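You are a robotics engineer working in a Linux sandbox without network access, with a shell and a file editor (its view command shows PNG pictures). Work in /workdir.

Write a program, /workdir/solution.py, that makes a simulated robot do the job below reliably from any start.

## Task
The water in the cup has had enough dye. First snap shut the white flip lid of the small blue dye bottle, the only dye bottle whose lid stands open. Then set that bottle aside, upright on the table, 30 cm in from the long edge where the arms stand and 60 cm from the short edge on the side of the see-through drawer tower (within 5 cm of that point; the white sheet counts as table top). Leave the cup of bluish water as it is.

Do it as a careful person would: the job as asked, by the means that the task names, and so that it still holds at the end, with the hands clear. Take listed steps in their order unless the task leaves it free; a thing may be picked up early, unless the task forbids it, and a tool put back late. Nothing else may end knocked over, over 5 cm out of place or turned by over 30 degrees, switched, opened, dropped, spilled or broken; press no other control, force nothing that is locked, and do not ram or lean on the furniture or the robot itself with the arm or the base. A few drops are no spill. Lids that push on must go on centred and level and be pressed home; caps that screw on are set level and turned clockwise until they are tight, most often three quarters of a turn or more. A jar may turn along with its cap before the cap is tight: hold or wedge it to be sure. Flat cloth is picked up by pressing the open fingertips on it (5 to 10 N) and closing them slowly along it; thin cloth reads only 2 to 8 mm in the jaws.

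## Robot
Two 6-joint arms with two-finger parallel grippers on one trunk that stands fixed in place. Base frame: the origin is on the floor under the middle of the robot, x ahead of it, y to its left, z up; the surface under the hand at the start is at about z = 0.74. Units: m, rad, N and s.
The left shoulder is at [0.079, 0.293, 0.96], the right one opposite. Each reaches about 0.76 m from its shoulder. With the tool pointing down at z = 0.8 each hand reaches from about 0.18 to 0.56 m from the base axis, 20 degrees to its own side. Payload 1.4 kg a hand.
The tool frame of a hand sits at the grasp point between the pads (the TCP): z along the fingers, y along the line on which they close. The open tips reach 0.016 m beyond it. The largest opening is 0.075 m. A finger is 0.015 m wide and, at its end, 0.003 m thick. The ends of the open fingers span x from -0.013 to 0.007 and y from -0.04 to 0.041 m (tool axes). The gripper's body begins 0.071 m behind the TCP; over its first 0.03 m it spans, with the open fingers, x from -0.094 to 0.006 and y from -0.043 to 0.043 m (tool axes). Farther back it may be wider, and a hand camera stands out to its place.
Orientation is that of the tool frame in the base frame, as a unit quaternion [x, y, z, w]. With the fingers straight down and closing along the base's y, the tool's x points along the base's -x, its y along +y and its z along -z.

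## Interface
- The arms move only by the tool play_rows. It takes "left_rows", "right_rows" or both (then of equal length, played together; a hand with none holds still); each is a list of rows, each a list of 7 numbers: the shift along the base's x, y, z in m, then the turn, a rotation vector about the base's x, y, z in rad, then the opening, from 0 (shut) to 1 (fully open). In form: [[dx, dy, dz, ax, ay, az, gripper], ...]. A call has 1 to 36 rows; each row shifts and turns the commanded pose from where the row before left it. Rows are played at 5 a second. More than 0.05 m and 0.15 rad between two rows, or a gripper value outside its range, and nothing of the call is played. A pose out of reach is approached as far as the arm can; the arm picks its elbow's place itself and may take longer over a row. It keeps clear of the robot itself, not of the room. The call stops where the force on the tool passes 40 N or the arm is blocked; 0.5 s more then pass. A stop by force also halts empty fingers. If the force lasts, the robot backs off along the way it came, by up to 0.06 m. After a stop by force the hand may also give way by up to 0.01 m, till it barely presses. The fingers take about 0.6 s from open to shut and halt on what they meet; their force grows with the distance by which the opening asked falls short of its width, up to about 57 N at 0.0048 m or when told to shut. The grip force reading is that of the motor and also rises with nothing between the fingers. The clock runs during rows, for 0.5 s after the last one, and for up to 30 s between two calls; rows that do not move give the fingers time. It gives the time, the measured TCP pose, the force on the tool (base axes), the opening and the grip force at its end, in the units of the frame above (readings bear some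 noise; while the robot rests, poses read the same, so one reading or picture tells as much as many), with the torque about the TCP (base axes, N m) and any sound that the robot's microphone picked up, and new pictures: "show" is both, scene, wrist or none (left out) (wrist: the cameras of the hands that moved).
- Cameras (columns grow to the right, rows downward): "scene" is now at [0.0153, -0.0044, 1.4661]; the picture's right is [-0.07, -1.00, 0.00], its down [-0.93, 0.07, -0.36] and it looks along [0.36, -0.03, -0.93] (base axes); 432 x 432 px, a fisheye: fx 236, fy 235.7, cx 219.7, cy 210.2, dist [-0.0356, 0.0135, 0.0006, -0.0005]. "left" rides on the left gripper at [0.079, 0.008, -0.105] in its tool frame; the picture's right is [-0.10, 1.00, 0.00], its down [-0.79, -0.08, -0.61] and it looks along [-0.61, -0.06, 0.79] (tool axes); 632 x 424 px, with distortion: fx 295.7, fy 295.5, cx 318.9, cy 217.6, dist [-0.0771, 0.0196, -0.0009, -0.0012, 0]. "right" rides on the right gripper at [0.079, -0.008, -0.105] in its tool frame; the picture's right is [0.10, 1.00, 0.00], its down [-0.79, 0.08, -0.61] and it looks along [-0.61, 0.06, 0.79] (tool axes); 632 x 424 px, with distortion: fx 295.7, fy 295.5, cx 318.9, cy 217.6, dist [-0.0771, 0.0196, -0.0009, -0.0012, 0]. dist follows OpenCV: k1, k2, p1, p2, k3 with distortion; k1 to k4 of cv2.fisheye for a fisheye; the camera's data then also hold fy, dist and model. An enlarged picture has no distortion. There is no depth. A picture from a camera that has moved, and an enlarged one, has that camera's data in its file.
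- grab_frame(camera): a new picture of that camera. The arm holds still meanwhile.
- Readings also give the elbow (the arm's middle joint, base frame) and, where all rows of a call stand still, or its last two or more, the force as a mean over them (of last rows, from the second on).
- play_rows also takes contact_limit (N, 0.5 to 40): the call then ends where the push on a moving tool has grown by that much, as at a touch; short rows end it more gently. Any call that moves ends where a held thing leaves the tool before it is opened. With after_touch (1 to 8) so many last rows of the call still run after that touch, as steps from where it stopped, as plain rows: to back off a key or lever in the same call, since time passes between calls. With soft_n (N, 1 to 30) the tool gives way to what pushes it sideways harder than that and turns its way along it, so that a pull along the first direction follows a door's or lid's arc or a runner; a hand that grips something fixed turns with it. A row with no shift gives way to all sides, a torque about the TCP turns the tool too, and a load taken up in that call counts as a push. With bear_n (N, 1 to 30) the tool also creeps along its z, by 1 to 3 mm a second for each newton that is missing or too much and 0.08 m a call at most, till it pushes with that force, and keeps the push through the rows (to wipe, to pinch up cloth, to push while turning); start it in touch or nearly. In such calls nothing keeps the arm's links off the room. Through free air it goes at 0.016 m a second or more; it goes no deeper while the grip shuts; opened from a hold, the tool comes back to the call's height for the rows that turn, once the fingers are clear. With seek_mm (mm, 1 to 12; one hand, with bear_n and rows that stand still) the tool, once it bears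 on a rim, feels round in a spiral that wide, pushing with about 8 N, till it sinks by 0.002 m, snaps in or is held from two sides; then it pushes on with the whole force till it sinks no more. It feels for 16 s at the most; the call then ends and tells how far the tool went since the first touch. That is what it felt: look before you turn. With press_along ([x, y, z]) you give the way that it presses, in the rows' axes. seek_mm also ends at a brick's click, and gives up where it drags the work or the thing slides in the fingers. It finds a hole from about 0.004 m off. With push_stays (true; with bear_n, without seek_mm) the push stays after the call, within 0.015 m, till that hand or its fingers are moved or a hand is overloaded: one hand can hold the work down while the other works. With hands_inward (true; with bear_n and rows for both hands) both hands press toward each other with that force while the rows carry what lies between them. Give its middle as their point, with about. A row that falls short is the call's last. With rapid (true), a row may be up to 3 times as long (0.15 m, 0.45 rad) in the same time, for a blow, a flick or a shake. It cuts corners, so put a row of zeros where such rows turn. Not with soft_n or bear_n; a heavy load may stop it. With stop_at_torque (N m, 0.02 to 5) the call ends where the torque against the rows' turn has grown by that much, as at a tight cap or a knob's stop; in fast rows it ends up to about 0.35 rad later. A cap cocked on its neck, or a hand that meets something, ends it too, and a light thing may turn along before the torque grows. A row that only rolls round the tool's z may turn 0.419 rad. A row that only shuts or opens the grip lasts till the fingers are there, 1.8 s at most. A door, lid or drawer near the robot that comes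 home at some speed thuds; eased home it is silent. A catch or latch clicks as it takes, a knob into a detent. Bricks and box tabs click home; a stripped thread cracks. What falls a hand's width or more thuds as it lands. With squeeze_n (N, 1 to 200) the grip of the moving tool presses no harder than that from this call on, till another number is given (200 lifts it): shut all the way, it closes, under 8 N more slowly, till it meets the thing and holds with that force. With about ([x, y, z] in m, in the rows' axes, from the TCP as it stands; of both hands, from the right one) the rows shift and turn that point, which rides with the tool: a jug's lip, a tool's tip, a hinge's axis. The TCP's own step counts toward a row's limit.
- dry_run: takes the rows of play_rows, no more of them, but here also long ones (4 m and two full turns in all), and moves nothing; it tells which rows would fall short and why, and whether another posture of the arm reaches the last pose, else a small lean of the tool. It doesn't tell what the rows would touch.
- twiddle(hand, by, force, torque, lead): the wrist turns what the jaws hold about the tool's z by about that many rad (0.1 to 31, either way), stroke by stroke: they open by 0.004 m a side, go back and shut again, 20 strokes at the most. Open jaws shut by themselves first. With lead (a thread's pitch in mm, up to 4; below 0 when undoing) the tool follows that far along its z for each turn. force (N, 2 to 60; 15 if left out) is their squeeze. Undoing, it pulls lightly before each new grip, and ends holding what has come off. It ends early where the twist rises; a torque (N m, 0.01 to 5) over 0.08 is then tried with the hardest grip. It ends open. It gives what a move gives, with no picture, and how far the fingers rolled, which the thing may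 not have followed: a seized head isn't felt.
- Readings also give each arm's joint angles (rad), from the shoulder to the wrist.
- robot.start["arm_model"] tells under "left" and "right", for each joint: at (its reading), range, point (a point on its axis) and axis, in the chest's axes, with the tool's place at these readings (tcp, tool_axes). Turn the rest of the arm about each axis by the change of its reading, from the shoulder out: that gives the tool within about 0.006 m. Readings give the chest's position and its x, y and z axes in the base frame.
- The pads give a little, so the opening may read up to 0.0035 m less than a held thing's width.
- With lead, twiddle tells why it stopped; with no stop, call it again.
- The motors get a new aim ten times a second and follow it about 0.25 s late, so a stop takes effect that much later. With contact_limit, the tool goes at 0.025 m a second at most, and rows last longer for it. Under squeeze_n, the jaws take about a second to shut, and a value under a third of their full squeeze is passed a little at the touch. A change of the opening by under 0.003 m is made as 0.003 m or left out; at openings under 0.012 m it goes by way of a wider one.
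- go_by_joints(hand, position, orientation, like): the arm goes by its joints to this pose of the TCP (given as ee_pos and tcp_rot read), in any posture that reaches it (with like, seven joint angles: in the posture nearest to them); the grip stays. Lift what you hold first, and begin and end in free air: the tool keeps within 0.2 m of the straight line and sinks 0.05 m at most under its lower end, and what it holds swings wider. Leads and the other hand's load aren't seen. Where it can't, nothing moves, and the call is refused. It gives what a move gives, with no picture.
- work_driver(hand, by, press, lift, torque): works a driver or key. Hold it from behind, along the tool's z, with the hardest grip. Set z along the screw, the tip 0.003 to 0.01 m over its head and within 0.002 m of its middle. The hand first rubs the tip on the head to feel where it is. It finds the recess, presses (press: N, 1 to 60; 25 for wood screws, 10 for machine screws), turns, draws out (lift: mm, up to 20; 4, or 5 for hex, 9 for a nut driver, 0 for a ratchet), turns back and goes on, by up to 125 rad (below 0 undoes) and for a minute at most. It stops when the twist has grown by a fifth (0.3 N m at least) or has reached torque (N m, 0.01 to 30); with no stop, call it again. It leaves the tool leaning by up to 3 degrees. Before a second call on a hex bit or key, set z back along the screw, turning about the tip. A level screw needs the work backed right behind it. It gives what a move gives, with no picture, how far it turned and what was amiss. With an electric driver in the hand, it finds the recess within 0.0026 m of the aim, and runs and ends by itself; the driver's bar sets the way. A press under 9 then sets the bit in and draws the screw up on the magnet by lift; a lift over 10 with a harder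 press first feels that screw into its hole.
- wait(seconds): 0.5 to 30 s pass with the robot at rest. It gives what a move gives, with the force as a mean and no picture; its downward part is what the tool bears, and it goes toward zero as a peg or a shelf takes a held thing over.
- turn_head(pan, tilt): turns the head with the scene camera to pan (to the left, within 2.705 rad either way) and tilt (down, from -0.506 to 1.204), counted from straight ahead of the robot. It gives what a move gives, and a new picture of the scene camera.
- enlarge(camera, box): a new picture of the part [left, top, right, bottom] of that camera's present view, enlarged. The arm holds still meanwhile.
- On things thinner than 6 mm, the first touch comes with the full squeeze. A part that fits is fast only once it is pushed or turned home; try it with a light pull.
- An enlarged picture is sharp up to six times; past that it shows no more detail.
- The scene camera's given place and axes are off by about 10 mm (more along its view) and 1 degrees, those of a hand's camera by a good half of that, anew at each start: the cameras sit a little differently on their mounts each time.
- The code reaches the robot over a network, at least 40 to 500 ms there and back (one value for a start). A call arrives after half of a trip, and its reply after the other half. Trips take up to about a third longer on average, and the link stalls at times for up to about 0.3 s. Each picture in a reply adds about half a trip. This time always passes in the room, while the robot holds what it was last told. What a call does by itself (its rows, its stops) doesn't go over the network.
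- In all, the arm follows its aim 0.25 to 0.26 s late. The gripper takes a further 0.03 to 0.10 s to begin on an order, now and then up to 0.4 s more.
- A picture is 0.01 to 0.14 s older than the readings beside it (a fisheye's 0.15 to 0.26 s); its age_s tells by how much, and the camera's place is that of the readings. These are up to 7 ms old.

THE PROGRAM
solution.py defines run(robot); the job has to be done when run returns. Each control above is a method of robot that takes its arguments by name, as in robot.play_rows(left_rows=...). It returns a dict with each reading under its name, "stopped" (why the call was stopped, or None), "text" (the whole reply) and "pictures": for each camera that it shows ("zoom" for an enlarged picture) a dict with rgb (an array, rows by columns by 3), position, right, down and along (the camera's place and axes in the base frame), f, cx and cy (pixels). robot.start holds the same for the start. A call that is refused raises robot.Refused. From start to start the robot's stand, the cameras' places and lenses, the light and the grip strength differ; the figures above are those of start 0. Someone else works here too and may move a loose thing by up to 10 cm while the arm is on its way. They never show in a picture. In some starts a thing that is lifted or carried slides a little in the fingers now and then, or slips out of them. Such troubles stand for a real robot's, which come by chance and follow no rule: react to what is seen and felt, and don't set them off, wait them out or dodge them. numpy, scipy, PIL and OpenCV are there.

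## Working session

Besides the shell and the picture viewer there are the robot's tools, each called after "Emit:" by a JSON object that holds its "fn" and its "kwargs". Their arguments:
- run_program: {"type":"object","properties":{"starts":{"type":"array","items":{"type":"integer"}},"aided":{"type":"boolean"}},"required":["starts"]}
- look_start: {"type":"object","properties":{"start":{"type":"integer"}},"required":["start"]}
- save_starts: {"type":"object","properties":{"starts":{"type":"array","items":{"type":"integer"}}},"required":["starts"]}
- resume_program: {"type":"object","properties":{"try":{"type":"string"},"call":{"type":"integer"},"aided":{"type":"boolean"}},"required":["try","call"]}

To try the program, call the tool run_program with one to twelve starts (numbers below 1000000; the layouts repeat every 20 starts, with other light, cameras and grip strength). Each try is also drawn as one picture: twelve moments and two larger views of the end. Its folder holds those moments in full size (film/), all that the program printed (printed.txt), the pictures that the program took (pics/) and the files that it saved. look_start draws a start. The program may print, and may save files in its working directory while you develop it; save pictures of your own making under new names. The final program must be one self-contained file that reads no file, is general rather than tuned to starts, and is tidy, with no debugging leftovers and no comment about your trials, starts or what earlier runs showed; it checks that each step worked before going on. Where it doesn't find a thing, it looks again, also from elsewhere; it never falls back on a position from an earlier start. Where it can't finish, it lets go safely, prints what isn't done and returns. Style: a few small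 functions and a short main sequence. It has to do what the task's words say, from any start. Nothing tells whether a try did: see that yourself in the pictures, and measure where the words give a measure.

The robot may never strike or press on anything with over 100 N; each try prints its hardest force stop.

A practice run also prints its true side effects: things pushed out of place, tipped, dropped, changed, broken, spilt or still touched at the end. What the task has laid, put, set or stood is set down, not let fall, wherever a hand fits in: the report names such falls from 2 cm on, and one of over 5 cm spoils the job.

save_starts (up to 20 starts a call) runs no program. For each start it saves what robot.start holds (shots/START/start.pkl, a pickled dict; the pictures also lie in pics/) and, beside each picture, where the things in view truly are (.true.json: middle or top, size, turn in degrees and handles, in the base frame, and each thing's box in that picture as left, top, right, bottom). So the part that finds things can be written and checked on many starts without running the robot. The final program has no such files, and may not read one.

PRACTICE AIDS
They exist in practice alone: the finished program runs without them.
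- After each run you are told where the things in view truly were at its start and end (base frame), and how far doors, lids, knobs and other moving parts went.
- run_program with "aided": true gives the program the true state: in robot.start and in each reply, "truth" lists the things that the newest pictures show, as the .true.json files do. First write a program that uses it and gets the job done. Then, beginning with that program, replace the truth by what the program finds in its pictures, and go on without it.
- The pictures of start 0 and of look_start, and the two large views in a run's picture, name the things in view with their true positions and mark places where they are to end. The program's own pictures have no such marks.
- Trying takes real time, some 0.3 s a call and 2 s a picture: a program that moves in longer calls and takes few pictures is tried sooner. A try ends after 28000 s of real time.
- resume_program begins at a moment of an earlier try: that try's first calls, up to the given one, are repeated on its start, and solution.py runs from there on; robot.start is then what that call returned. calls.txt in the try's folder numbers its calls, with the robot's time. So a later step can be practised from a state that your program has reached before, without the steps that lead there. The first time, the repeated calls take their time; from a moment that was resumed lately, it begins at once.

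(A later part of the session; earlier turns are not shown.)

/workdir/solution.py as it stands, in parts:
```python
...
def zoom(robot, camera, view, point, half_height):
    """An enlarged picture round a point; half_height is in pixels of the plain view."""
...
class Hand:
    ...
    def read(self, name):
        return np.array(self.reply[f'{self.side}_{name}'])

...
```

Emit:
{"fn": "run_program", "kwargs": {"starts": [147,260,352,461,578,683,799,844,905,1026,2222,31414]}}

```text
start 147: the program ran to its end; ended at 163 s after 100 calls; force stops 0; side effects: none; picture: runs/027_start147/film.png
truly, at the start (base frame, m): blue dye lid middle [0.35, 0.049, 0.816], turned to 150.0 degrees (shut 0.0, open 165.0); blue dye bottle middle [0.372, 0.06, 0.775], turned 118.0 degrees; table middle top [0.59, 0.145, 0.74], turned 90.0 degrees; bottle cap middle [0.372, 0.06, 0.805], turned 118.0 degrees; rose scent vial middle [0.352, -0.006, 0.768], turned 115.0 degrees; vial cap middle [0.375, -0.3, 0.746], turned 90.0 degrees; plastic cup middle [0.461, 0.128, 0.764], turned 90.0 degrees; small measuring spoon middle [0.418, 0.241, 0.745], turned 58.0 degrees; poster board middle [0.486, 0.144, 0.74], its own corners [[0.664, -0.135, 0.74], [0.664, 0.423, 0.74], [0.309, 0.424, 0.74], [0.308, -0.134, 0.74]], 100% lying open; big measuring spoon middle [0.495, 0.232, 0.751], turned 12.0 degrees; citric acid tub lid middle [0.352, -0.445, 0.824], turned 100.0 degrees; citric acid tub middle [0.352, -0.445, 0.784], turned 100.0 degrees; lamp head middle [0.546, 0.43, 1.025], turned to 0.2 degrees (shut 0.0, open 45.0); red dye lid middle [0.35, 0.505, 0.815], turned to -0.0 degrees (shut 0.0, open 165.0); bottle cap middle [0.35, 0.505, 0.805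], turned 78.0 degrees; glass mixing bowl middle [0.515, -0.435, 0.783], turned 90.0 degrees
truly, at the end (base frame, m): blue dye lid middle [0.6, -0.017, 0.816], turned to -0.0 degrees (shut 0.0, open 165.0); blue dye bottle middle [0.599, -0.017, 0.775], turned 126.0 degrees; table middle top [0.59, 0.145, 0.74], turned 90.0 degrees; citric acid tub lid middle [0.352, -0.445, 0.824], turned 100.0 degrees; baking soda tub lid middle [0.358, -0.555, 0.824], turned 110.0 degrees; citric acid tub middle [0.352, -0.445, 0.784], turned 100.0 degrees; baking soda tub middle [0.358, -0.555, 0.784], turned 110.0 degrees; small measuring spoon middle [0.418, 0.241, 0.745], turned 58.0 degrees; vial cap middle [0.375, -0.3, 0.746], turned 90.0 degrees; lamp head middle [0.546, 0.43, 1.025], turned to 0.2 degrees (shut 0.0, open 45.0); glass mixing bowl middle [0.515, -0.435, 0.783], turned 90.0 degrees; yellow dye bottle middle [0.358, 0.557, 0.774], turned 87.0 degrees; plastic cup middle [0.461, 0.128, 0.764], turned 66.0 degrees; big measuring spoon middle [0.495, 0.232, 0.751], turned 12.0 degrees; green dye lid middle [0.35, 0.609, 0.815], turned to -0.0 degrees (shut 0.0, open 165.0); poster board middle [0.486, 0.144, 0.74], its own corners [[0.664, -0.135, 0.74], [0.664, 0.423, 0.74], [0.309, 0.424, 0.74], [0.308, -0.134, 0.74]], 100% lying open
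truly, parts that move: blue dye lid turns from 0 (shut) to 165 (open) degrees: 150 at the start, -0 to 150 on the way, -0 at the end; lamp head turns from 0 (shut) to 45 (open) degrees: 0.2 at the start, 0.2 to 0.2 on the way, 0.2 at the end; red dye lid turns from 0 (shut) to 165 (open) degrees: -0 at the start, -0 to -0 on the way, -0 at the end; yellow dye lid turns from 0 (shut) to 165 (open) degrees: -0 at the start, -0 to -0 on the way, -0 at the end; green dye lid turns from 0 (shut) to 165 (open) degrees: -0 at the start, -0 to -0 on the way, -0 at the end

start 260: the program ran to its end; ended at 166 s after 104 calls; force stops 0; side effects: none; picture: runs/027_start260/film.png
truly, at the start (base frame, m): blue dye lid middle [0.3, 0.049, 0.816], turned to 150.0 degrees (shut 0.0, open 165.0); blue dye bottle middle [0.322, 0.06, 0.775], turned 118.0 degrees; table middle top [0.54, 0.145, 0.74], turned 90.0 degrees; bottle cap middle [0.322, 0.06, 0.805], turned 118.0 degrees; plastic cup middle [0.411, 0.128, 0.764], turned 90.0 degrees; small measuring spoon middle [0.368, 0.241, 0.745], turned 58.0 degrees; rose scent vial middle [0.302, -0.005, 0.768], turned 115.0 degrees; poster board middle [0.436, 0.145, 0.74], its own corners [[0.614, -0.134, 0.74], [0.614, 0.423, 0.74], [0.259, 0.424, 0.74], [0.258, -0.134, 0.74]], 100% lying open; big measuring spoon middle [0.445, 0.232, 0.751], turned 12.0 degrees; vial cap middle [0.325, -0.3, 0.746], turned 90.0 degrees; citric acid tub lid middle [0.302, -0.445, 0.824], turned 100.0 degrees; red dye bottle middle [0.3, 0.505, 0.774], turned 78.0 degrees; citric acid tub middle [0.302, -0.445, 0.784], turned 100.0 degrees; glass mixing bowl middle [0.465, -0.435, 0.783], turned 90.0 degrees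; stir stick middle [0.66, 0.04, 0.741], turned -110.0 degrees; spare cup middle [0.72, 0.16, 0.763], turned 90.0 degrees
truly, at the end (base frame, m): blue dye lid middle [0.551, -0.02, 0.816], turned to -0.0 degrees (shut 0.0, open 165.0); blue dye bottle middle [0.551, -0.02, 0.775], turned 119.0 degrees; table middle top [0.54, 0.145, 0.74], turned 90.0 degrees; citric acid tub lid middle [0.302, -0.445, 0.824], turned 100.0 degrees; baking soda tub lid middle [0.308, -0.555, 0.824], turned 110.0 degrees; citric acid tub middle [0.302, -0.445, 0.784], turned 100.0 degrees; baking soda tub middle [0.308, -0.555, 0.784], turned 110.0 degrees; red dye lid middle [0.3, 0.505, 0.815], turned to -0.0 degrees (shut 0.0, open 165.0); small measuring spoon middle [0.368, 0.241, 0.745], turned 58.0 degrees; vial cap middle [0.325, -0.3, 0.746], turned 90.0 degrees; glass mixing bowl middle [0.465, -0.435, 0.783], turned 90.0 degrees; red dye bottle middle [0.3, 0.505, 0.774], turned 78.0 degrees; plastic cup middle [0.411, 0.128, 0.764], turned 64.0 degrees; big measuring spoon middle [0.445, 0.232, 0.751], turned 12.0 degrees; yellow dye bottle middle [0.308, 0.557, 0.774], turned 87.0 degrees; poster board middle [0.436, 0.145, 0.74], its own corners [[0.614, -0.134, 0.74], [0.614, 0.423, 0.74], [0.259, 0.424, 0.74], [0.258, -0.134, 0.74]], 100% lying open
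truly, parts that move: blue dye lid turns from 0 (shut) to 165 (open) degrees: 150 at the start, -0 to 150.1 on the way, -0 at the end; red dye lid turns from 0 (shut) to 165 (open) degrees: -0 at the start, -0 to -0 on the way, -0 at the end; lamp head turns from 0 (shut) to 45 (open) degrees: 0.2 at the start, 0.2 to 0.2 on the way, 0.2 at the end; yellow dye lid turns from 0 (shut) to 165 (open) degrees: -0 at the start, -0 to -0 on the way, -0 at the end; green dye lid turns from 0 (shut) to 165 (open) degrees: -0 at the start, -0 to -0 on the way, -0 at the end

start 352: the program ran to its end; ended at 189 s after 97 calls; force stops 0; side effects: none; picture: runs/027_start352/film.png
truly, at the start (base frame, m): blue dye lid middle [0.35, 0.049, 0.816], turned to 150.0 degrees (shut 0.0, open 165.0); blue dye bottle middle [0.372, 0.06, 0.775], turned 118.0 degrees; table middle top [0.59, 0.145, 0.74], turned 90.0 degrees; bottle cap middle [0.372, 0.06, 0.805], turned 118.0 degrees; rose scent vial middle [0.352, -0.005, 0.768], turned 115.0 degrees; plastic cup middle [0.461, 0.128, 0.764], turned 90.0 degrees; small measuring spoon middle [0.418, 0.241, 0.745], turned 58.0 degrees; poster board middle [0.486, 0.145, 0.74], its own corners [[0.664, -0.134, 0.74], [0.664, 0.423, 0.74], [0.309, 0.424, 0.74], [0.308, -0.134, 0.74]], 100% lying open; big measuring spoon middle [0.495, 0.232, 0.751], turned 12.0 degrees; vial cap middle [0.375, -0.3, 0.746], turned 90.0 degrees; lamp head middle [0.546, 0.43, 1.025], turned to 0.2 degrees (shut 0.0, open 45.0); red dye lid middle [0.35, 0.505, 0.815], turned to -0.0 degrees (shut 0.0, open 165.0); citric acid tub lid middle [0.352, -0.445, 0.824], turned 100.0 degrees; red dye bottle middle [0.35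, 0.505, 0.774], turned 78.0 degrees; citric acid tub middle [0.352, -0.445, 0.784], turned 100.0 degrees; glass mixing bowl middle [0.515, -0.435, 0.783], turned 90.0 degrees
truly, at the end (base frame, m): blue dye lid middle [0.599, -0.02, 0.816], turned to -0.0 degrees (shut 0.0, open 165.0); blue dye bottle middle [0.598, -0.02, 0.775], turned 122.0 degrees; table middle top [0.59, 0.145, 0.74], turned 90.0 degrees; citric acid tub lid middle [0.352, -0.445, 0.824], turned 100.0 degrees; baking soda tub lid middle [0.358, -0.555, 0.824], turned 110.0 degrees; citric acid tub middle [0.352, -0.445, 0.784], turned 100.0 degrees; baking soda tub middle [0.358, -0.555, 0.784], turned 110.0 degrees; small measuring spoon middle [0.418, 0.241, 0.745], turned 58.0 degrees; vial cap middle [0.375, -0.3, 0.746], turned 90.0 degrees; lamp head middle [0.546, 0.43, 1.025], turned to 0.2 degrees (shut 0.0, open 45.0); glass mixing bowl middle [0.515, -0.435, 0.783], turned 90.0 degrees; plastic cup middle [0.46, 0.13, 0.764], turned 68.0 degrees; yellow dye bottle middle [0.358, 0.557, 0.774], turned 87.0 degrees; big measuring spoon middle [0.495, 0.232, 0.751], turned 12.0 degrees; green dye lid middle [0.35, 0.609, 0.815], turned to -0.0 degrees (shut 0.0, open 165.0); poster board middle [0.486, 0.145, 0.74], its own corners [[0.664, -0.134, 0.74], [0.664, 0.423, 0.74], [0.309, 0.424, 0.74], [0.308, -0.134, 0.74]], 100% lying open
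truly, parts that move: blue dye lid turns from 0 (shut) to 165 (open) degrees: 150 at the start, -0 to 150.1 on the way, -0 at the end; lamp head turns from 0 (shut) to 45 (open) degrees: 0.2 at the start, 0.2 to 0.2 on the way, 0.2 at the end; red dye lid turns from 0 (shut) to 165 (open) degrees: -0 at the start, -0 to -0 on the way, -0 at the end; yellow dye lid turns from 0 (shut) to 165 (open) degrees: -0 at the start, -0 to -0 on the way, -0 at the end; green dye lid turns from 0 (shut) to 165 (open) degrees: -0 at the start, -0 to -0 on the way, -0 at the end

start 461: the program ran to its end; ended at 201 s after 99 calls; force stops 0; side effects: none; picture: runs/027_start461/film.png
truly, at the start (base frame, m): blue dye lid middle [0.3, -0.001, 0.816], turned to 150.0 degrees (shut 0.0, open 165.0); blue dye bottle middle [0.322, 0.01, 0.775], turned 118.0 degrees; table middle top [0.54, 0.095, 0.74], turned 90.0 degrees; rose scent vial middle [0.302, -0.056, 0.768], turned 115.0 degrees; bottle cap middle [0.322, 0.01, 0.805], turned 118.0 degrees; small measuring spoon middle [0.368, 0.191, 0.745], turned 58.0 degrees; plastic cup middle [0.411, 0.078, 0.764], turned 90.0 degrees; poster board middle [0.436, 0.094, 0.74], its own corners [[0.614, -0.185, 0.74], [0.614, 0.373, 0.74], [0.259, 0.374, 0.74], [0.258, -0.184, 0.74]], 100% lying open; vial cap middle [0.325, -0.35, 0.746], turned 90.0 degrees; lamp head middle [0.496, 0.38, 1.025], turned to 0.2 degrees (shut 0.0, open 45.0); big measuring spoon middle [0.445, 0.182, 0.751], turned 12.0 degrees; red dye lid middle [0.3, 0.455, 0.815], turned to -0.0 degrees (shut 0.0, open 165.0); bottle cap middle [0.3, 0.455, 0.805], turned 78.0 degrees; citric acid tub lid middle [0.302, -0.495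, 0.824], turned 100.0 degrees; red dye bottle middle [0.3, 0.455, 0.774], turned 78.0 degrees; citric acid tub middle [0.302, -0.495, 0.784], turned 100.0 degrees
truly, at the end (base frame, m): blue dye lid middle [0.559, -0.072, 0.816], turned to -0.0 degrees (shut 0.0, open 165.0); blue dye bottle middle [0.559, -0.072, 0.775], turned 118.0 degrees; table middle top [0.54, 0.095, 0.74], turned 90.0 degrees; citric acid tub lid middle [0.302, -0.495, 0.824], turned 100.0 degrees; citric acid tub middle [0.302, -0.495, 0.784], turned 100.0 degrees; baking soda tub lid middle [0.308, -0.605, 0.824], turned 110.0 degrees; baking soda tub middle [0.308, -0.605, 0.784], turned 110.0 degrees; lamp head middle [0.496, 0.38, 1.025], turned to 0.2 degrees (shut 0.0, open 45.0); red dye bottle middle [0.3, 0.455, 0.774], turned 78.0 degrees; vial cap middle [0.325, -0.35, 0.746], turned 90.0 degrees; yellow dye lid middle [0.308, 0.507, 0.815], turned to -0.0 degrees (shut 0.0, open 165.0); small measuring spoon middle [0.368, 0.191, 0.745], turned 58.0 degrees; glass mixing bowl middle [0.465, -0.485, 0.783], turned 90.0 degrees; yellow dye bottle middle [0.308, 0.507, 0.774], turned 87.0 degrees; green dye bottle middle [0.3, 0.559, 0.774], turned 96.0 degrees; big measuring spoon middle [0.445, 0.182, 0.751], turned 12.0 degrees
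truly, parts that move: blue dye lid turns from 0 (shut) to 165 (open) degrees: 150 at the start, -0 to 150.1 on the way, -0 at the end; lamp head turns from 0 (shut) to 45 (open) degrees: 0.2 at the start, 0.2 to 0.2 on the way, 0.2 at the end; red dye lid turns from 0 (shut) to 165 (open) degrees: -0 at the start, -0 to -0 on the way, -0 at the end; yellow dye lid turns from 0 (shut) to 165 (open) degrees: -0 at the start, -0 to -0 on the way, -0 at the end; green dye lid turns from 0 (shut) to 165 (open) degrees: -0 at the start, -0 to -0 on the way, -0 at the end

start 578: the program ran to its end; ended at 166 s after 106 calls; force stops 0; side effects: none; picture: runs/027_start578/film.png
truly, at the start (base frame, m): blue dye lid middle [0.35, 0.049, 0.816], turned to 150.0 degrees (shut 0.0, open 165.0); blue dye bottle middle [0.372, 0.06, 0.775], turned 118.0 degrees; table middle top [0.59, 0.145, 0.74], turned 90.0 degrees; rose scent vial middle [0.352, -0.005, 0.768], turned 115.0 degrees; bottle cap middle [0.372, 0.06, 0.805], turned 118.0 degrees; vial cap middle [0.375, -0.3, 0.746], turned 90.0 degrees; plastic cup middle [0.461, 0.128, 0.764], turned 90.0 degrees; small measuring spoon middle [0.418, 0.241, 0.745], turned 58.0 degrees; poster board middle [0.486, 0.145, 0.74], its own corners [[0.664, -0.134, 0.74], [0.664, 0.423, 0.74], [0.309, 0.424, 0.74], [0.308, -0.134, 0.74]], 100% lying open; big measuring spoon middle [0.495, 0.232, 0.751], turned 12.0 degrees; lamp head middle [0.546, 0.43, 1.025], turned to 0.2 degrees (shut 0.0, open 45.0); citric acid tub lid middle [0.352, -0.445, 0.824], turned 100.0 degrees; red dye lid middle [0.35, 0.505, 0.815], turned to -0.0 degrees (shut 0.0, open 165.0); bottle cap middle [0.35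, 0.505, 0.805], turned 78.0 degrees; citric acid tub middle [0.352, -0.445, 0.784], turned 100.0 degrees; red dye bottle middle [0.35, 0.505, 0.774], turned 78.0 degrees
truly, at the end (base frame, m): blue dye lid middle [0.603, -0.02, 0.816], turned to -0.0 degrees (shut 0.0, open 165.0); blue dye bottle middle [0.603, -0.02, 0.775], turned 117.0 degrees; table middle top [0.59, 0.145, 0.74], turned 90.0 degrees; citric acid tub lid middle [0.352, -0.445, 0.824], turned 100.0 degrees; baking soda tub lid middle [0.358, -0.555, 0.824], turned 110.0 degrees; citric acid tub middle [0.352, -0.445, 0.784], turned 100.0 degrees; baking soda tub middle [0.358, -0.555, 0.784], turned 110.0 degrees; small measuring spoon middle [0.418, 0.241, 0.745], turned 58.0 degrees; vial cap middle [0.375, -0.3, 0.746], turned 90.0 degrees; lamp head middle [0.546, 0.43, 1.025], turned to 0.2 degrees (shut 0.0, open 45.0); glass mixing bowl middle [0.515, -0.435, 0.783], turned 90.0 degrees; plastic cup middle [0.462, 0.128, 0.764], turned 133.0 degrees; big measuring spoon middle [0.495, 0.232, 0.751], turned 12.0 degrees; poster board middle [0.486, 0.145, 0.74], its own corners [[0.664, -0.134, 0.74], [0.664, 0.423, 0.74], [0.309, 0.424, 0.74], [0.308, -0.134, 0.74]], 100% lying open; green dye bottle middle [0.35, 0.609, 0.774], turned 96.0 degrees; rose scent vial middle [0.352, -0.005, 0.768], turned 115.0 degrees
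truly, parts that move: blue dye lid turns from 0 (shut) to 165 (open) degrees: 150 at the start, -0 to 150 on the way, -0 at the end; lamp head turns from 0 (shut) to 45 (open) degrees: 0.2 at the start, 0.2 to 0.2 on the way, 0.2 at the end; red dye lid turns from 0 (shut) to 165 (open) degrees: -0 at the start, -0 to -0 on the way, -0 at the end; yellow dye lid turns from 0 (shut) to 165 (open) degrees: -0 at the start, -0 to -0 on the way, -0 at the end; green dye lid turns from 0 (shut) to 165 (open) degrees: -0 at the start, -0 to -0 on the way, -0 at the end

start 683: the program ran to its end; ended at 166 s after 103 calls; force stops 0; side effects: none; picture: runs/027_start683/film.png
truly, at the start (base frame, m): blue dye lid middle [0.3, 0.049, 0.816], turned to 150.0 degrees (shut 0.0, open 165.0); blue dye bottle middle [0.322, 0.06, 0.775], turned 118.0 degrees; table middle top [0.54, 0.145, 0.74], turned 90.0 degrees; bottle cap middle [0.322, 0.06, 0.805], turned 118.0 degrees; rose scent vial middle [0.302, -0.006, 0.768], turned 115.0 degrees; plastic cup middle [0.411, 0.128, 0.764], turned 90.0 degrees; small measuring spoon middle [0.368, 0.241, 0.745], turned 58.0 degrees; vial cap middle [0.325, -0.3, 0.746], turned 90.0 degrees; poster board middle [0.436, 0.144, 0.74], its own corners [[0.614, -0.135, 0.74], [0.614, 0.423, 0.74], [0.259, 0.424, 0.74], [0.258, -0.134, 0.74]], 100% lying open; big measuring spoon middle [0.445, 0.232, 0.751], turned 12.0 degrees; citric acid tub lid middle [0.302, -0.445, 0.824], turned 100.0 degrees; lamp head middle [0.496, 0.43, 1.025], turned to 0.2 degrees (shut 0.0, open 45.0); citric acid tub middle [0.302, -0.445, 0.784], turned 100.0 degrees; glass mixing bowl middle [0.465, -0.435, 0.783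], turned 90.0 degrees; red dye bottle middle [0.3, 0.505, 0.774], turned 78.0 degrees; stir stick middle [0.66, 0.04, 0.741], turned -110.0 degrees
truly, at the end (base frame, m): blue dye lid middle [0.562, -0.017, 0.816], turned to -0.0 degrees (shut 0.0, open 165.0); blue dye bottle middle [0.562, -0.017, 0.775], turned 121.0 degrees; table middle top [0.54, 0.145, 0.74], turned 90.0 degrees; citric acid tub lid middle [0.302, -0.445, 0.824], turned 100.0 degrees; baking soda tub lid middle [0.308, -0.555, 0.824], turned 110.0 degrees; citric acid tub middle [0.302, -0.445, 0.784], turned 100.0 degrees; baking soda tub middle [0.308, -0.555, 0.784], turned 110.0 degrees; red dye lid middle [0.3, 0.505, 0.815], turned to -0.0 degrees (shut 0.0, open 165.0); small measuring spoon middle [0.368, 0.241, 0.745], turned 58.0 degrees; vial cap middle [0.325, -0.3, 0.746], turned 90.0 degrees; red dye bottle middle [0.3, 0.505, 0.774], turned 78.0 degrees; glass mixing bowl middle [0.465, -0.435, 0.783], turned 90.0 degrees; plastic cup middle [0.402, 0.128, 0.764], turned 84.0 degrees; big measuring spoon middle [0.445, 0.232, 0.751], turned 12.0 degrees; yellow dye bottle middle [0.308, 0.557, 0.774], turned 87.0 degrees; poster board middle [0.436, 0.145, 0.74], its own corners [[0.614, -0.134, 0.74], [0.614, 0.423, 0.74], [0.259, 0.424, 0.74], [0.258, -0.134, 0.74]], 100% lying open
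truly, parts that move: blue dye lid turns from 0 (shut) to 165 (open) degrees: 150 at the start, -0 to 150.1 on the way, -0 at the end; lamp head turns from 0 (shut) to 45 (open) degrees: 0.2 at the start, 0.2 to 0.2 on the way, 0.2 at the end; red dye lid turns from 0 (shut) to 165 (open) degrees: -0 at the start, -0 to -0 on the way, -0 at the end; yellow dye lid turns from 0 (shut) to 165 (open) degrees: -0 at the start, -0 to -0 on the way, -0 at the end; green dye lid turns from 0 (shut) to 165 (open) degrees: -0 at the start, -0 to -0 on the way, -0 at the end

start 799: the program ran to its end; ended at 162 s after 101 calls; force stops 0; side effects: none; picture: runs/027_start799/film.png
truly, at the start (base frame, m): blue dye lid middle [0.35, 0.049, 0.816], turned to 150.0 degrees (shut 0.0, open 165.0); blue dye bottle middle [0.372, 0.06, 0.775], turned 118.0 degrees; table middle top [0.59, 0.145, 0.74], turned 90.0 degrees; rose scent vial middle [0.352, -0.006, 0.768], turned 115.0 degrees; bottle cap middle [0.372, 0.06, 0.805], turned 118.0 degrees; small measuring spoon middle [0.418, 0.241, 0.745], turned 58.0 degrees; plastic cup middle [0.461, 0.128, 0.764], turned 90.0 degrees; vial cap middle [0.375, -0.3, 0.746], turned 90.0 degrees; poster board middle [0.486, 0.144, 0.74], its own corners [[0.664, -0.135, 0.74], [0.664, 0.423, 0.74], [0.309, 0.424, 0.74], [0.308, -0.134, 0.74]], 100% lying open; big measuring spoon middle [0.495, 0.232, 0.751], turned 12.0 degrees; lamp head middle [0.546, 0.43, 1.025], turned to 0.2 degrees (shut 0.0, open 45.0); red dye lid middle [0.35, 0.505, 0.815], turned to -0.0 degrees (shut 0.0, open 165.0); bottle cap middle [0.35, 0.505, 0.805], turned 78.0 degrees; citric acid tub lid middle [0.352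, -0.445, 0.824], turned 100.0 degrees; red dye bottle middle [0.35, 0.505, 0.774], turned 78.0 degrees; citric acid tub middle [0.352, -0.445, 0.784], turned 100.0 degrees
truly, at the end (base frame, m): blue dye lid middle [0.602, -0.028, 0.816], turned to -0.0 degrees (shut 0.0, open 165.0); blue dye bottle middle [0.602, -0.029, 0.775], turned 114.0 degrees; table middle top [0.59, 0.145, 0.74], turned 90.0 degrees; citric acid tub lid middle [0.352, -0.445, 0.824], turned 100.0 degrees; baking soda tub lid middle [0.358, -0.555, 0.824], turned 110.0 degrees; citric acid tub middle [0.352, -0.445, 0.784], turned 100.0 degrees; baking soda tub middle [0.358, -0.555, 0.784], turned 110.0 degrees; small measuring spoon middle [0.418, 0.241, 0.745], turned 58.0 degrees; vial cap middle [0.375, -0.3, 0.746], turned 90.0 degrees; lamp head middle [0.546, 0.43, 1.025], turned to 0.2 degrees (shut 0.0, open 45.0); glass mixing bowl middle [0.515, -0.435, 0.783], turned 90.0 degrees; plastic cup middle [0.461, 0.127, 0.764], turned 78.0 degrees; big measuring spoon middle [0.495, 0.232, 0.751], turned 12.0 degrees; poster board middle [0.486, 0.144, 0.74], its own corners [[0.664, -0.135, 0.74], [0.664, 0.423, 0.74], [0.309, 0.424, 0.74], [0.308, -0.134, 0.74]], 100% lying open; rose scent vial middle [0.352, -0.006, 0.768], turned 115.0 degrees; green dye bottle middle [0.35, 0.609, 0.774], turned 96.0 degrees
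truly, parts that move: blue dye lid turns from 0 (shut) to 165 (open) degrees: 150 at the start, -0 to 150.1 on the way, -0 at the end; lamp head turns from 0 (shut) to 45 (open) degrees: 0.2 at the start, 0.2 to 0.2 on the way, 0.2 at the end; red dye lid turns from 0 (shut) to 165 (open) degrees: -0 at the start, -0 to -0 on the way, -0 at the end; yellow dye lid turns from 0 (shut) to 165 (open) degrees: -0 at the start, -0 to -0 on the way, -0 at the end; green dye lid turns from 0 (shut) to 165 (open) degrees: -0 at the start, -0 to -0 on the way, -0 at the end

start 844: the program ran to its end; ended at 146 s after 88 calls; force stops 0; side effects: none; picture: runs/027_start844/film.png
truly, at the start (base frame, m): blue dye lid middle [0.3, -0.001, 0.816], turned to 150.0 degrees (shut 0.0, open 165.0); blue dye bottle middle [0.322, 0.01, 0.775], turned 118.0 degrees; table middle top [0.54, 0.095, 0.74], turned 90.0 degrees; bottle cap middle [0.322, 0.01, 0.805], turned 118.0 degrees; rose scent vial middle [0.302, -0.056, 0.768], turned 115.0 degrees; small measuring spoon middle [0.368, 0.191, 0.745], turned 58.0 degrees; plastic cup middle [0.411, 0.078, 0.764], turned 90.0 degrees; big measuring spoon middle [0.445, 0.182, 0.751], turned 12.0 degrees; poster board middle [0.436, 0.094, 0.74], its own corners [[0.614, -0.185, 0.74], [0.614, 0.373, 0.74], [0.259, 0.374, 0.74], [0.258, -0.184, 0.74]], 100% lying open; vial cap middle [0.325, -0.35, 0.746], turned 90.0 degrees; red dye lid middle [0.3, 0.455, 0.815], turned to -0.0 degrees (shut 0.0, open 165.0); red dye bottle middle [0.3, 0.455, 0.774], turned 78.0 degrees; citric acid tub lid middle [0.302, -0.495, 0.824], turned 100.0 degrees; yellow dye bottle middle [0.308, 0.507, 0.774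], turned 87.0 degrees; stir stick middle [0.66, -0.01, 0.741], turned -110.0 degrees; spare cup middle [0.72, 0.11, 0.763], turned 90.0 degrees
truly, at the end (base frame, m): blue dye lid middle [0.555, -0.071, 0.816], turned to -0.0 degrees (shut 0.0, open 165.0); blue dye bottle middle [0.554, -0.071, 0.775], turned 115.0 degrees; table middle top [0.54, 0.095, 0.74], turned 90.0 degrees; citric acid tub lid middle [0.302, -0.495, 0.824], turned 100.0 degrees; citric acid tub middle [0.302, -0.495, 0.784], turned 100.0 degrees; baking soda tub lid middle [0.308, -0.605, 0.824], turned 110.0 degrees; red dye lid middle [0.3, 0.455, 0.815], turned to -0.0 degrees (shut 0.0, open 165.0); baking soda tub middle [0.308, -0.605, 0.784], turned 110.0 degrees; lamp head middle [0.496, 0.38, 1.025], turned to 0.2 degrees (shut 0.0, open 45.0); vial cap middle [0.325, -0.35, 0.746], turned 90.0 degrees; red dye bottle middle [0.3, 0.455, 0.774], turned 78.0 degrees; yellow dye lid middle [0.308, 0.507, 0.815], turned to -0.0 degrees (shut 0.0, open 165.0); small measuring spoon middle [0.368, 0.191, 0.745], turned 58.0 degrees; glass mixing bowl middle [0.465, -0.485, 0.783], turned 90.0 degrees; yellow dye bottle middle [0.308, 0.507, 0.774], turned 87.0 degrees; big measuring spoon middle [0.445, 0.182, 0.751], turned 12.0 degrees
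truly, parts that move: blue dye lid turns from 0 (shut) to 165 (open) degrees: 150 at the start, -0 to 150 on the way, -0 at the end; red dye lid turns from 0 (shut) to 165 (open) degrees: -0 at the start, -0 to -0 on the way, -0 at the end; yellow dye lid turns from 0 (shut) to 165 (open) degrees: -0 at the start, -0 to -0 on the way, -0 at the end; green dye lid turns from 0 (shut) to 165 (open) degrees: -0 at the start, -0 to -0 on the way, -0 at the end; lamp head turns from 0 (shut) to 45 (open) degrees: 0.2 at the start, 0.2 to 0.2 on the way, 0.2 at the end

start 905: the program ran to its end; ended at 160 s after 100 calls; force stops 0; side effects: none; picture: runs/027_start905/film.png
truly, at the start (base frame, m): blue dye lid middle [0.35, 0.049, 0.816], turned to 150.0 degrees (shut 0.0, open 165.0); blue dye bottle middle [0.372, 0.06, 0.775], turned 118.0 degrees; table middle top [0.59, 0.145, 0.74], turned 90.0 degrees; bottle cap middle [0.372, 0.06, 0.805], turned 118.0 degrees; rose scent vial middle [0.352, -0.005, 0.768], turned 115.0 degrees; small measuring spoon middle [0.418, 0.241, 0.745], turned 58.0 degrees; plastic cup middle [0.461, 0.128, 0.764], turned 90.0 degrees; poster board middle [0.486, 0.145, 0.74], its own corners [[0.664, -0.134, 0.74], [0.664, 0.423, 0.74], [0.309, 0.424, 0.74], [0.308, -0.134, 0.74]], 100% lying open; big measuring spoon middle [0.495, 0.232, 0.751], turned 12.0 degrees; vial cap middle [0.375, -0.3, 0.746], turned 90.0 degrees; lamp head middle [0.546, 0.43, 1.025], turned to 0.2 degrees (shut 0.0, open 45.0); red dye lid middle [0.35, 0.505, 0.815], turned to -0.0 degrees (shut 0.0, open 165.0); bottle cap middle [0.35, 0.505, 0.805], turned 78.0 degrees; citric acid tub lid middle [0.352, -0.445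, 0.824], turned 100.0 degrees; red dye bottle middle [0.35, 0.505, 0.774], turned 78.0 degrees; citric acid tub middle [0.352, -0.445, 0.784], turned 100.0 degrees
truly, at the end (base frame, m): blue dye lid middle [0.607, -0.027, 0.816], turned to -0.0 degrees (shut 0.0, open 165.0); blue dye bottle middle [0.606, -0.027, 0.775], turned 118.0 degrees; table middle top [0.59, 0.145, 0.74], turned 90.0 degrees; citric acid tub lid middle [0.352, -0.445, 0.824], turned 100.0 degrees; baking soda tub lid middle [0.358, -0.555, 0.824], turned 110.0 degrees; citric acid tub middle [0.352, -0.445, 0.784], turned 100.0 degrees; baking soda tub middle [0.358, -0.555, 0.784], turned 110.0 degrees; small measuring spoon middle [0.418, 0.241, 0.745], turned 58.0 degrees; vial cap middle [0.375, -0.3, 0.746], turned 90.0 degrees; lamp head middle [0.546, 0.43, 1.025], turned to 0.2 degrees (shut 0.0, open 45.0); glass mixing bowl middle [0.515, -0.435, 0.783], turned 90.0 degrees; yellow dye bottle middle [0.358, 0.557, 0.774], turned 87.0 degrees; plastic cup middle [0.462, 0.125, 0.764], turned 93.0 degrees; big measuring spoon middle [0.495, 0.232, 0.751], turned 12.0 degrees; green dye lid middle [0.35, 0.609, 0.815], turned to -0.0 degrees (shut 0.0, open 165.0); poster board middle [0.486, 0.145, 0.74], its own corners [[0.664, -0.134, 0.74], [0.664, 0.423, 0.74], [0.309, 0.424, 0.74], [0.308, -0.134, 0.74]], 100% lying open
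truly, parts that move: blue dye lid turns from 0 (shut) to 165 (open) degrees: 150 at the start, -0 to 150 on the way, -0 at the end; lamp head turns from 0 (shut) to 45 (open) degrees: 0.2 at the start, 0.2 to 0.2 on the way, 0.2 at the end; red dye lid turns from 0 (shut) to 165 (open) degrees: -0 at the start, -0 to -0 on the way, -0 at the end; yellow dye lid turns from 0 (shut) to 165 (open) degrees: -0 at the start, -0 to -0 on the way, -0 at the end; green dye lid turns from 0 (shut) to 165 (open) degrees: -0 at the start, -0 to -0 on the way, -0 at the end

start 1026: the program ran to its end; ended at 168 s after 98 calls; force stops 0; side effects: none; picture: runs/027_start1026/film.png
truly, at the start (base frame, m): blue dye lid middle [0.3, -0.001, 0.816], turned to 150.0 degrees (shut 0.0, open 165.0); blue dye bottle middle [0.322, 0.01, 0.775], turned 118.0 degrees; table middle top [0.54, 0.095, 0.74], turned 90.0 degrees; bottle cap middle [0.322, 0.01, 0.805], turned 118.0 degrees; plastic cup middle [0.411, 0.078, 0.764], turned 90.0 degrees; rose scent vial middle [0.302, -0.056, 0.768], turned 115.0 degrees; small measuring spoon middle [0.368, 0.191, 0.745], turned 58.0 degrees; poster board middle [0.436, 0.094, 0.74], its own corners [[0.614, -0.185, 0.74], [0.614, 0.373, 0.74], [0.259, 0.374, 0.74], [0.258, -0.184, 0.74]], 100% lying open; big measuring spoon middle [0.445, 0.182, 0.751], turned 12.0 degrees; vial cap middle [0.325, -0.35, 0.746], turned 90.0 degrees; lamp head middle [0.496, 0.38, 1.025], turned to 0.2 degrees (shut 0.0, open 45.0); citric acid tub lid middle [0.302, -0.495, 0.824], turned 100.0 degrees; citric acid tub middle [0.302, -0.495, 0.784], turned 100.0 degrees; glass mixing bowl middle [0.465, -0.485,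 0.783], turned 90.0 degrees; stir stick middle [0.66, -0.01, 0.741], turned -110.0 degrees; spare cup middle [0.72, 0.11, 0.763], turned 90.0 degrees
truly, at the end (base frame, m): blue dye lid middle [0.557, -0.062, 0.816], turned to -0.0 degrees (shut 0.0, open 165.0); blue dye bottle middle [0.557, -0.063, 0.775], turned 118.0 degrees; table middle top [0.54, 0.095, 0.74], turned 90.0 degrees; citric acid tub lid middle [0.302, -0.495, 0.824], turned 100.0 degrees; citric acid tub middle [0.302, -0.495, 0.784], turned 100.0 degrees; baking soda tub lid middle [0.308, -0.605, 0.824], turned 110.0 degrees; baking soda tub middle [0.308, -0.605, 0.784], turned 110.0 degrees; lamp head middle [0.496, 0.38, 1.025], turned to 0.2 degrees (shut 0.0, open 45.0); vial cap middle [0.325, -0.35, 0.746], turned 90.0 degrees; red dye bottle middle [0.3, 0.455, 0.774], turned 78.0 degrees; small measuring spoon middle [0.368, 0.191, 0.745], turned 58.0 degrees; glass mixing bowl middle [0.465, -0.485, 0.783], turned 90.0 degrees; yellow dye bottle middle [0.308, 0.507, 0.774], turned 87.0 degrees; big measuring spoon middle [0.445, 0.182, 0.751], turned 12.0 degrees; green dye bottle middle [0.3, 0.559, 0.774], turned 96.0 degrees; plastic cup middle [0.411, 0.078, 0.764], turned 83.0 degrees
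truly, parts that move: blue dye lid turns from 0 (shut) to 165 (open) degrees: 150 at the start, -0 to 150 on the way, -0 at the end; lamp head turns from 0 (shut) to 45 (open) degrees: 0.2 at the start, 0.2 to 0.2 on the way, 0.2 at the end; red dye lid turns from 0 (shut) to 165 (open) degrees: -0 at the start, -0 to -0 on the way, -0 at the end; yellow dye lid turns from 0 (shut) to 165 (open) degrees: -0 at the start, -0 to -0 on the way, -0 at the end; green dye lid turns from 0 (shut) to 165 (open) degrees: -0 at the start, -0 to -0 on the way, -0 at the end

start 2222: the program ran to its end; ended at 152 s after 94 calls; force stops 0; side effects: none; picture: runs/027_start2222/film.png
truly, at the start (base frame, m): blue dye lid middle [0.35, 0.049, 0.816], turned to 150.0 degrees (shut 0.0, open 165.0); blue dye bottle middle [0.372, 0.06, 0.775], turned 118.0 degrees; table middle top [0.59, 0.145, 0.74], turned 90.0 degrees; bottle cap middle [0.372, 0.06, 0.805], turned 118.0 degrees; rose scent vial middle [0.352, -0.005, 0.768], turned 115.0 degrees; plastic cup middle [0.461, 0.128, 0.764], turned 90.0 degrees; small measuring spoon middle [0.418, 0.241, 0.745], turned 58.0 degrees; poster board middle [0.486, 0.145, 0.74], its own corners [[0.664, -0.134, 0.74], [0.664, 0.423, 0.74], [0.309, 0.424, 0.74], [0.308, -0.134, 0.74]], 100% lying open; big measuring spoon middle [0.495, 0.232, 0.751], turned 12.0 degrees; vial cap middle [0.375, -0.3, 0.746], turned 90.0 degrees; lamp head middle [0.546, 0.43, 1.025], turned to 0.2 degrees (shut 0.0, open 45.0); red dye lid middle [0.35, 0.505, 0.815], turned to -0.0 degrees (shut 0.0, open 165.0); citric acid tub lid middle [0.352, -0.445, 0.824], turned 100.0 degrees; red dye bottle middle [0.35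, 0.505, 0.774], turned 78.0 degrees; citric acid tub middle [0.352, -0.445, 0.784], turned 100.0 degrees; yellow dye lid middle [0.358, 0.557, 0.815], turned to -0.0 degrees (shut 0.0, open 165.0)
truly, at the end (base frame, m): blue dye lid middle [0.594, -0.024, 0.816], turned to -0.0 degrees (shut 0.0, open 165.0); blue dye bottle middle [0.593, -0.024, 0.775], turned 123.0 degrees; table middle top [0.59, 0.145, 0.74], turned 90.0 degrees; citric acid tub lid middle [0.352, -0.445, 0.824], turned 100.0 degrees; baking soda tub lid middle [0.358, -0.555, 0.824], turned 110.0 degrees; citric acid tub middle [0.352, -0.445, 0.784], turned 100.0 degrees; baking soda tub middle [0.358, -0.555, 0.784], turned 110.0 degrees; small measuring spoon middle [0.418, 0.241, 0.745], turned 58.0 degrees; vial cap middle [0.375, -0.3, 0.746], turned 90.0 degrees; lamp head middle [0.546, 0.43, 1.025], turned to 0.2 degrees (shut 0.0, open 45.0); glass mixing bowl middle [0.515, -0.435, 0.783], turned 90.0 degrees; yellow dye bottle middle [0.358, 0.557, 0.774], turned 87.0 degrees; plastic cup middle [0.462, 0.126, 0.764], turned 94.0 degrees; big measuring spoon middle [0.495, 0.232, 0.751], turned 12.0 degrees; poster board middle [0.486, 0.145, 0.74], its own corners [[0.664, -0.134, 0.74], [0.664, 0.423, 0.74], [0.309, 0.424, 0.74], [0.308, -0.134, 0.74]], 100% lying open; rose scent vial middle [0.352, -0.005, 0.768], turned 115.0 degrees
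truly, parts that move: blue dye lid turns from 0 (shut) to 165 (open) degrees: 150 at the start, -0 to 150 on the way, -0 at the end; lamp head turns from 0 (shut) to 45 (open) degrees: 0.2 at the start, 0.2 to 0.2 on the way, 0.2 at the end; red dye lid turns from 0 (shut) to 165 (open) degrees: -0 at the start, -0 to -0 on the way, -0 at the end; yellow dye lid turns from 0 (shut) to 165 (open) degrees: -0 at the start, -0 to -0 on the way, -0 at the end; green dye lid turns from 0 (shut) to 165 (open) degrees: -0 at the start, -0 to -0 on the way, -0 at the end

start 31414: the program ran to its end; ended at 176 s after 99 calls; force stops 0; side effects: none; picture: runs/027_start31414/film.png
truly, at the start (base frame, m): blue dye lid middle [0.35, 0.049, 0.816], turned to 150.0 degrees (shut 0.0, open 165.0); blue dye bottle middle [0.372, 0.06, 0.775], turned 118.0 degrees; table middle top [0.59, 0.145, 0.74], turned 90.0 degrees; bottle cap middle [0.372, 0.06, 0.805], turned 118.0 degrees; rose scent vial middle [0.352, -0.006, 0.768], turned 115.0 degrees; plastic cup middle [0.461, 0.128, 0.764], turned 90.0 degrees; small measuring spoon middle [0.418, 0.241, 0.745], turned 58.0 degrees; poster board middle [0.486, 0.144, 0.74], its own corners [[0.664, -0.135, 0.74], [0.664, 0.423, 0.74], [0.309, 0.424, 0.74], [0.308, -0.134, 0.74]], 100% lying open; big measuring spoon middle [0.495, 0.232, 0.751], turned 12.0 degrees; vial cap middle [0.375, -0.3, 0.746], turned 90.0 degrees; lamp head middle [0.546, 0.43, 1.025], turned to 0.2 degrees (shut 0.0, open 45.0); red dye bottle middle [0.35, 0.505, 0.774], turned 78.0 degrees; citric acid tub lid middle [0.352, -0.445, 0.824], turned 100.0 degrees; citric acid tub middle [0.352, -0.445, 0.784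], turned 100.0 degrees; stir stick middle [0.71, 0.04, 0.741], turned -110.0 degrees; spare cup middle [0.77, 0.16, 0.763], turned 90.0 degrees
truly, at the end (base frame, m): blue dye lid middle [0.601, -0.004, 0.816], turned to -0.0 degrees (shut 0.0, open 165.0); blue dye bottle middle [0.6, -0.004, 0.775], turned 121.0 degrees; table middle top [0.59, 0.145, 0.74], turned 90.0 degrees; citric acid tub lid middle [0.352, -0.445, 0.824], turned 100.0 degrees; baking soda tub lid middle [0.358, -0.555, 0.824], turned 110.0 degrees; citric acid tub middle [0.352, -0.445, 0.784], turned 100.0 degrees; baking soda tub middle [0.358, -0.555, 0.784], turned 110.0 degrees; small measuring spoon middle [0.418, 0.241, 0.745], turned 58.0 degrees; vial cap middle [0.375, -0.3, 0.746], turned 90.0 degrees; lamp head middle [0.546, 0.43, 1.025], turned to 0.2 degrees (shut 0.0, open 45.0); glass mixing bowl middle [0.515, -0.435, 0.783], turned 90.0 degrees; plastic cup middle [0.46, 0.129, 0.764], turned 99.0 degrees; yellow dye bottle middle [0.358, 0.557, 0.774], turned 87.0 degrees; big measuring spoon middle [0.495, 0.232, 0.751], turned 12.0 degrees; green dye lid middle [0.35, 0.609, 0.815], turned to -0.0 degrees (shut 0.0, open 165.0); poster board middle [0.486, 0.145, 0.74], its own corners [[0.664, -0.135, 0.74], [0.664, 0.423, 0.74], [0.309, 0.424, 0.74], [0.308, -0.134, 0.74]], 100% lying open
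truly, parts that move: blue dye lid turns from 0 (shut) to 165 (open) degrees: 150 at the start, -0 to 150 on the way, -0 at the end; lamp head turns from 0 (shut) to 45 (open) degrees: 0.2 at the start, 0.2 to 0.2 on the way, 0.2 at the end; red dye lid turns from 0 (shut) to 165 (open) degrees: -0 at the start, -0 to -0 on the way, -0 at the end; yellow dye lid turns from 0 (shut) to 165 (open) degrees: -0 at the start, -0 to -0 on the way, -0 at the end; green dye lid turns from 0 (shut) to 165 (open) degrees: -0 at the start, -0 to -0 on the way, -0 at the end
```

```bash
cd /workdir && python3 - <<'E'
import glob,numpy as np,cv2
ims=[]
for d in sorted(glob.glob('runs/027_*'),key=lambda d:int(d.split('start')[1])):
    C=[l.split() for l in open(d+'/calls.txt').read().strip().split('\n')]
    t=[float(c[1]) for c in C];n=[c[3] for c in C]
    last=max(i for i,x in enumerate(n) if x=='turn_head');z=max(i for i in range(last) if n[i]=='enlarge')
    print(d[9:],'printed:',repr(open(d+'/printed.txt').read()),'head looks',n.count('turn_head'),' '.join(f'{t[i]-t[i-1]:.1f}' for i in range(z+1,last)))
    im=cv2.imread(sorted(glob.glob(d+'/pics/*zoom.png'))[-1])[66:366,66:366].copy();cv2.putText(im,d[14:],(5,20),0,0.7,(255,0,255),2);ims.append(im)
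cv2.imwrite('view/a.png',np.vstack([np.hstack(ims[:6]),np.hstack(ims[6:])]))
E
cmp solution.py runs/027_start147/solution.py && echo same file; grep -n "#" solution.py | grep -v -- '-----'; sed -n '/^def calibrate(head/,$p' solution.py
```

```text
start147 printed: '' head looks 3 6.3 1.4 1.2 1.2 3.2 1.2 3.2 1.4 1.2 1.2 1.2 1.2 1.2 1.2 1.2 1.3 1.2 1.2 1.2 1.2 1.6 3.0 2.8 3.7
start260 printed: '' head looks 3 6.0 1.6 1.1 3.2 1.2 3.1 1.2 1.2 1.1 1.2 1.2 1.1 1.2 1.2 1.1 1.2 1.6 2.8 2.5 3.6
start352 printed: '' head looks 3 6.8 1.9 1.4 3.4 1.5 3.3 1.4 1.5 1.4 1.6 1.4 1.5 1.5 1.4 1.4 1.5 1.5 1.4 1.5 1.5 1.9 3.2 3.2 3.8
start461 printed: '' head looks 3 6.9 2.0 1.6 1.5 3.6 3.6 1.5 1.6 1.5 1.6 1.5 1.6 1.5 1.6 1.7 1.5 1.6 1.6 1.6 1.7 3.5 3.0 3.9
start578 printed: '' head looks 3 6.1 1.6 1.2 3.0 1.2 3.1 1.2 1.2 1.1 1.2 1.2 1.2 1.1 1.2 1.2 1.3 1.2 1.2 1.1 1.4 3.2 2.8 3.5
start683 printed: '' head looks 3 6.4 1.6 1.2 3.2 3.2 1.1 1.2 1.2 1.2 1.1 1.2 1.2 1.2 1.2 1.1 1.2 1.2 1.2 1.2 1.1 1.6 3.2 2.6 3.6
start799 printed: '' head looks 3 6.2 1.6 1.2 3.1 1.2 3.2 1.1 1.2 1.2 1.1 1.2 1.2 1.1 1.2 1.2 1.1 1.2 1.2 1.3 1.6 3.1 2.8 3.5
start844 printed: '' head looks 3 6.3 1.5 1.2 3.1 3.2 1.1 1.1 1.2 1.2 1.1 1.1 1.2 1.1 1.2 1.1 1.2 1.1 1.1 1.4 3.1 2.6 3.5
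start905 printed: '' head looks 3 6.4 1.6 1.1 3.2 3.2 1.2 1.1 1.2 1.2 1.1 1.2 1.2 1.1 1.2 1.2 1.1 1.2 1.2 1.1 1.8 3.2 2.7 3.6
start1026 printed: '' head looks 3 6.3 1.6 1.3 3.0 3.3 1.3 1.2 1.4 1.3 1.2 1.3 1.2 1.3 1.2 1.3 1.2 1.4 1.3 1.6 3.3 2.6 3.7
start2222 printed: '' head looks 3 6.5 1.5 1.2 2.9 1.2 3.0 1.1 1.2 1.2 1.1 1.2 1.1 1.2 1.2 1.1 1.2 1.1 1.2 1.2 1.1 1.4 3.0 2.7 3.6
start31414 printed: '' head looks 3 6.6 1.7 1.3 3.1 3.1 1.4 1.3 1.3 1.3 1.3 1.3 1.4 1.3 1.3 1.3 1.3 1.3 1.4 1.7 3.1 2.9 3.7
same file
11:TIP = 16 * MM                # from the TCP to the fingertips
13:CAP_HEIGHT = 71.4 * MM       # from the bottle's foot to the top of its cap
18:HOLDING_REACH = 0.445        # from the left shoulder, with the fingers leaning back
65:# A pose of the bottle is [middle of the cap's top (3), tilt (2), azimuth of the hinge, lid angle].
72:# Circles on the bottle, with the sign of the step in brightness outward across them (0: either).
78:SIDES = {'label sides': (15.7, -66, -26), 'cap sides': (11.5, -14, 1)}    # radius, from, to
80:# How far a fit may change each part of a pose.
82:AJAR = np.radians(25)        # a lid open by less than this needs only a press
289:    front_face, blur = 10 * MM, 6 * MM    # by so much the red shows beyond the top's near edge and its end
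379:        self.mount = np.zeros(3)    # error of the camera's given place, in tool axes
def calibrate(head, left, right):
    left.calibrate([left.home, (0.3, 0.25, 0.93)])
    right.calibrate([(0.36, -0.08, 0.93), (0.4, -0.15, 0.93)])


def succeeds(robot, action, *arguments):
    try:
        action(*arguments)
        return True
    except (Failure, robot.Refused, ValueError) as trouble:
        print(trouble)
        return False


def attempt(step, head, left, right):
    """Do a step and clear the hands; start afresh where it goes wrong."""
    for _ in range(4):
        done = succeeds(head.robot, step, head, left, right)
        for hand in (left, right):
            any(succeeds(head.robot, withdraw, hand) for _ in range(3))
        if done:
            return True
    return False


def run(robot):
    team = Head(robot), Hand(robot, 'left'), Hand(robot, 'right')
    if not (attempt(calibrate, *team) and attempt(shut_lid, *team)):
        print('Not done: the lid is not shut and the bottle is not set aside.')
    elif not attempt(set_aside, *team):
        print('Not done: the lid is shut, but the bottle is not set aside.')
```

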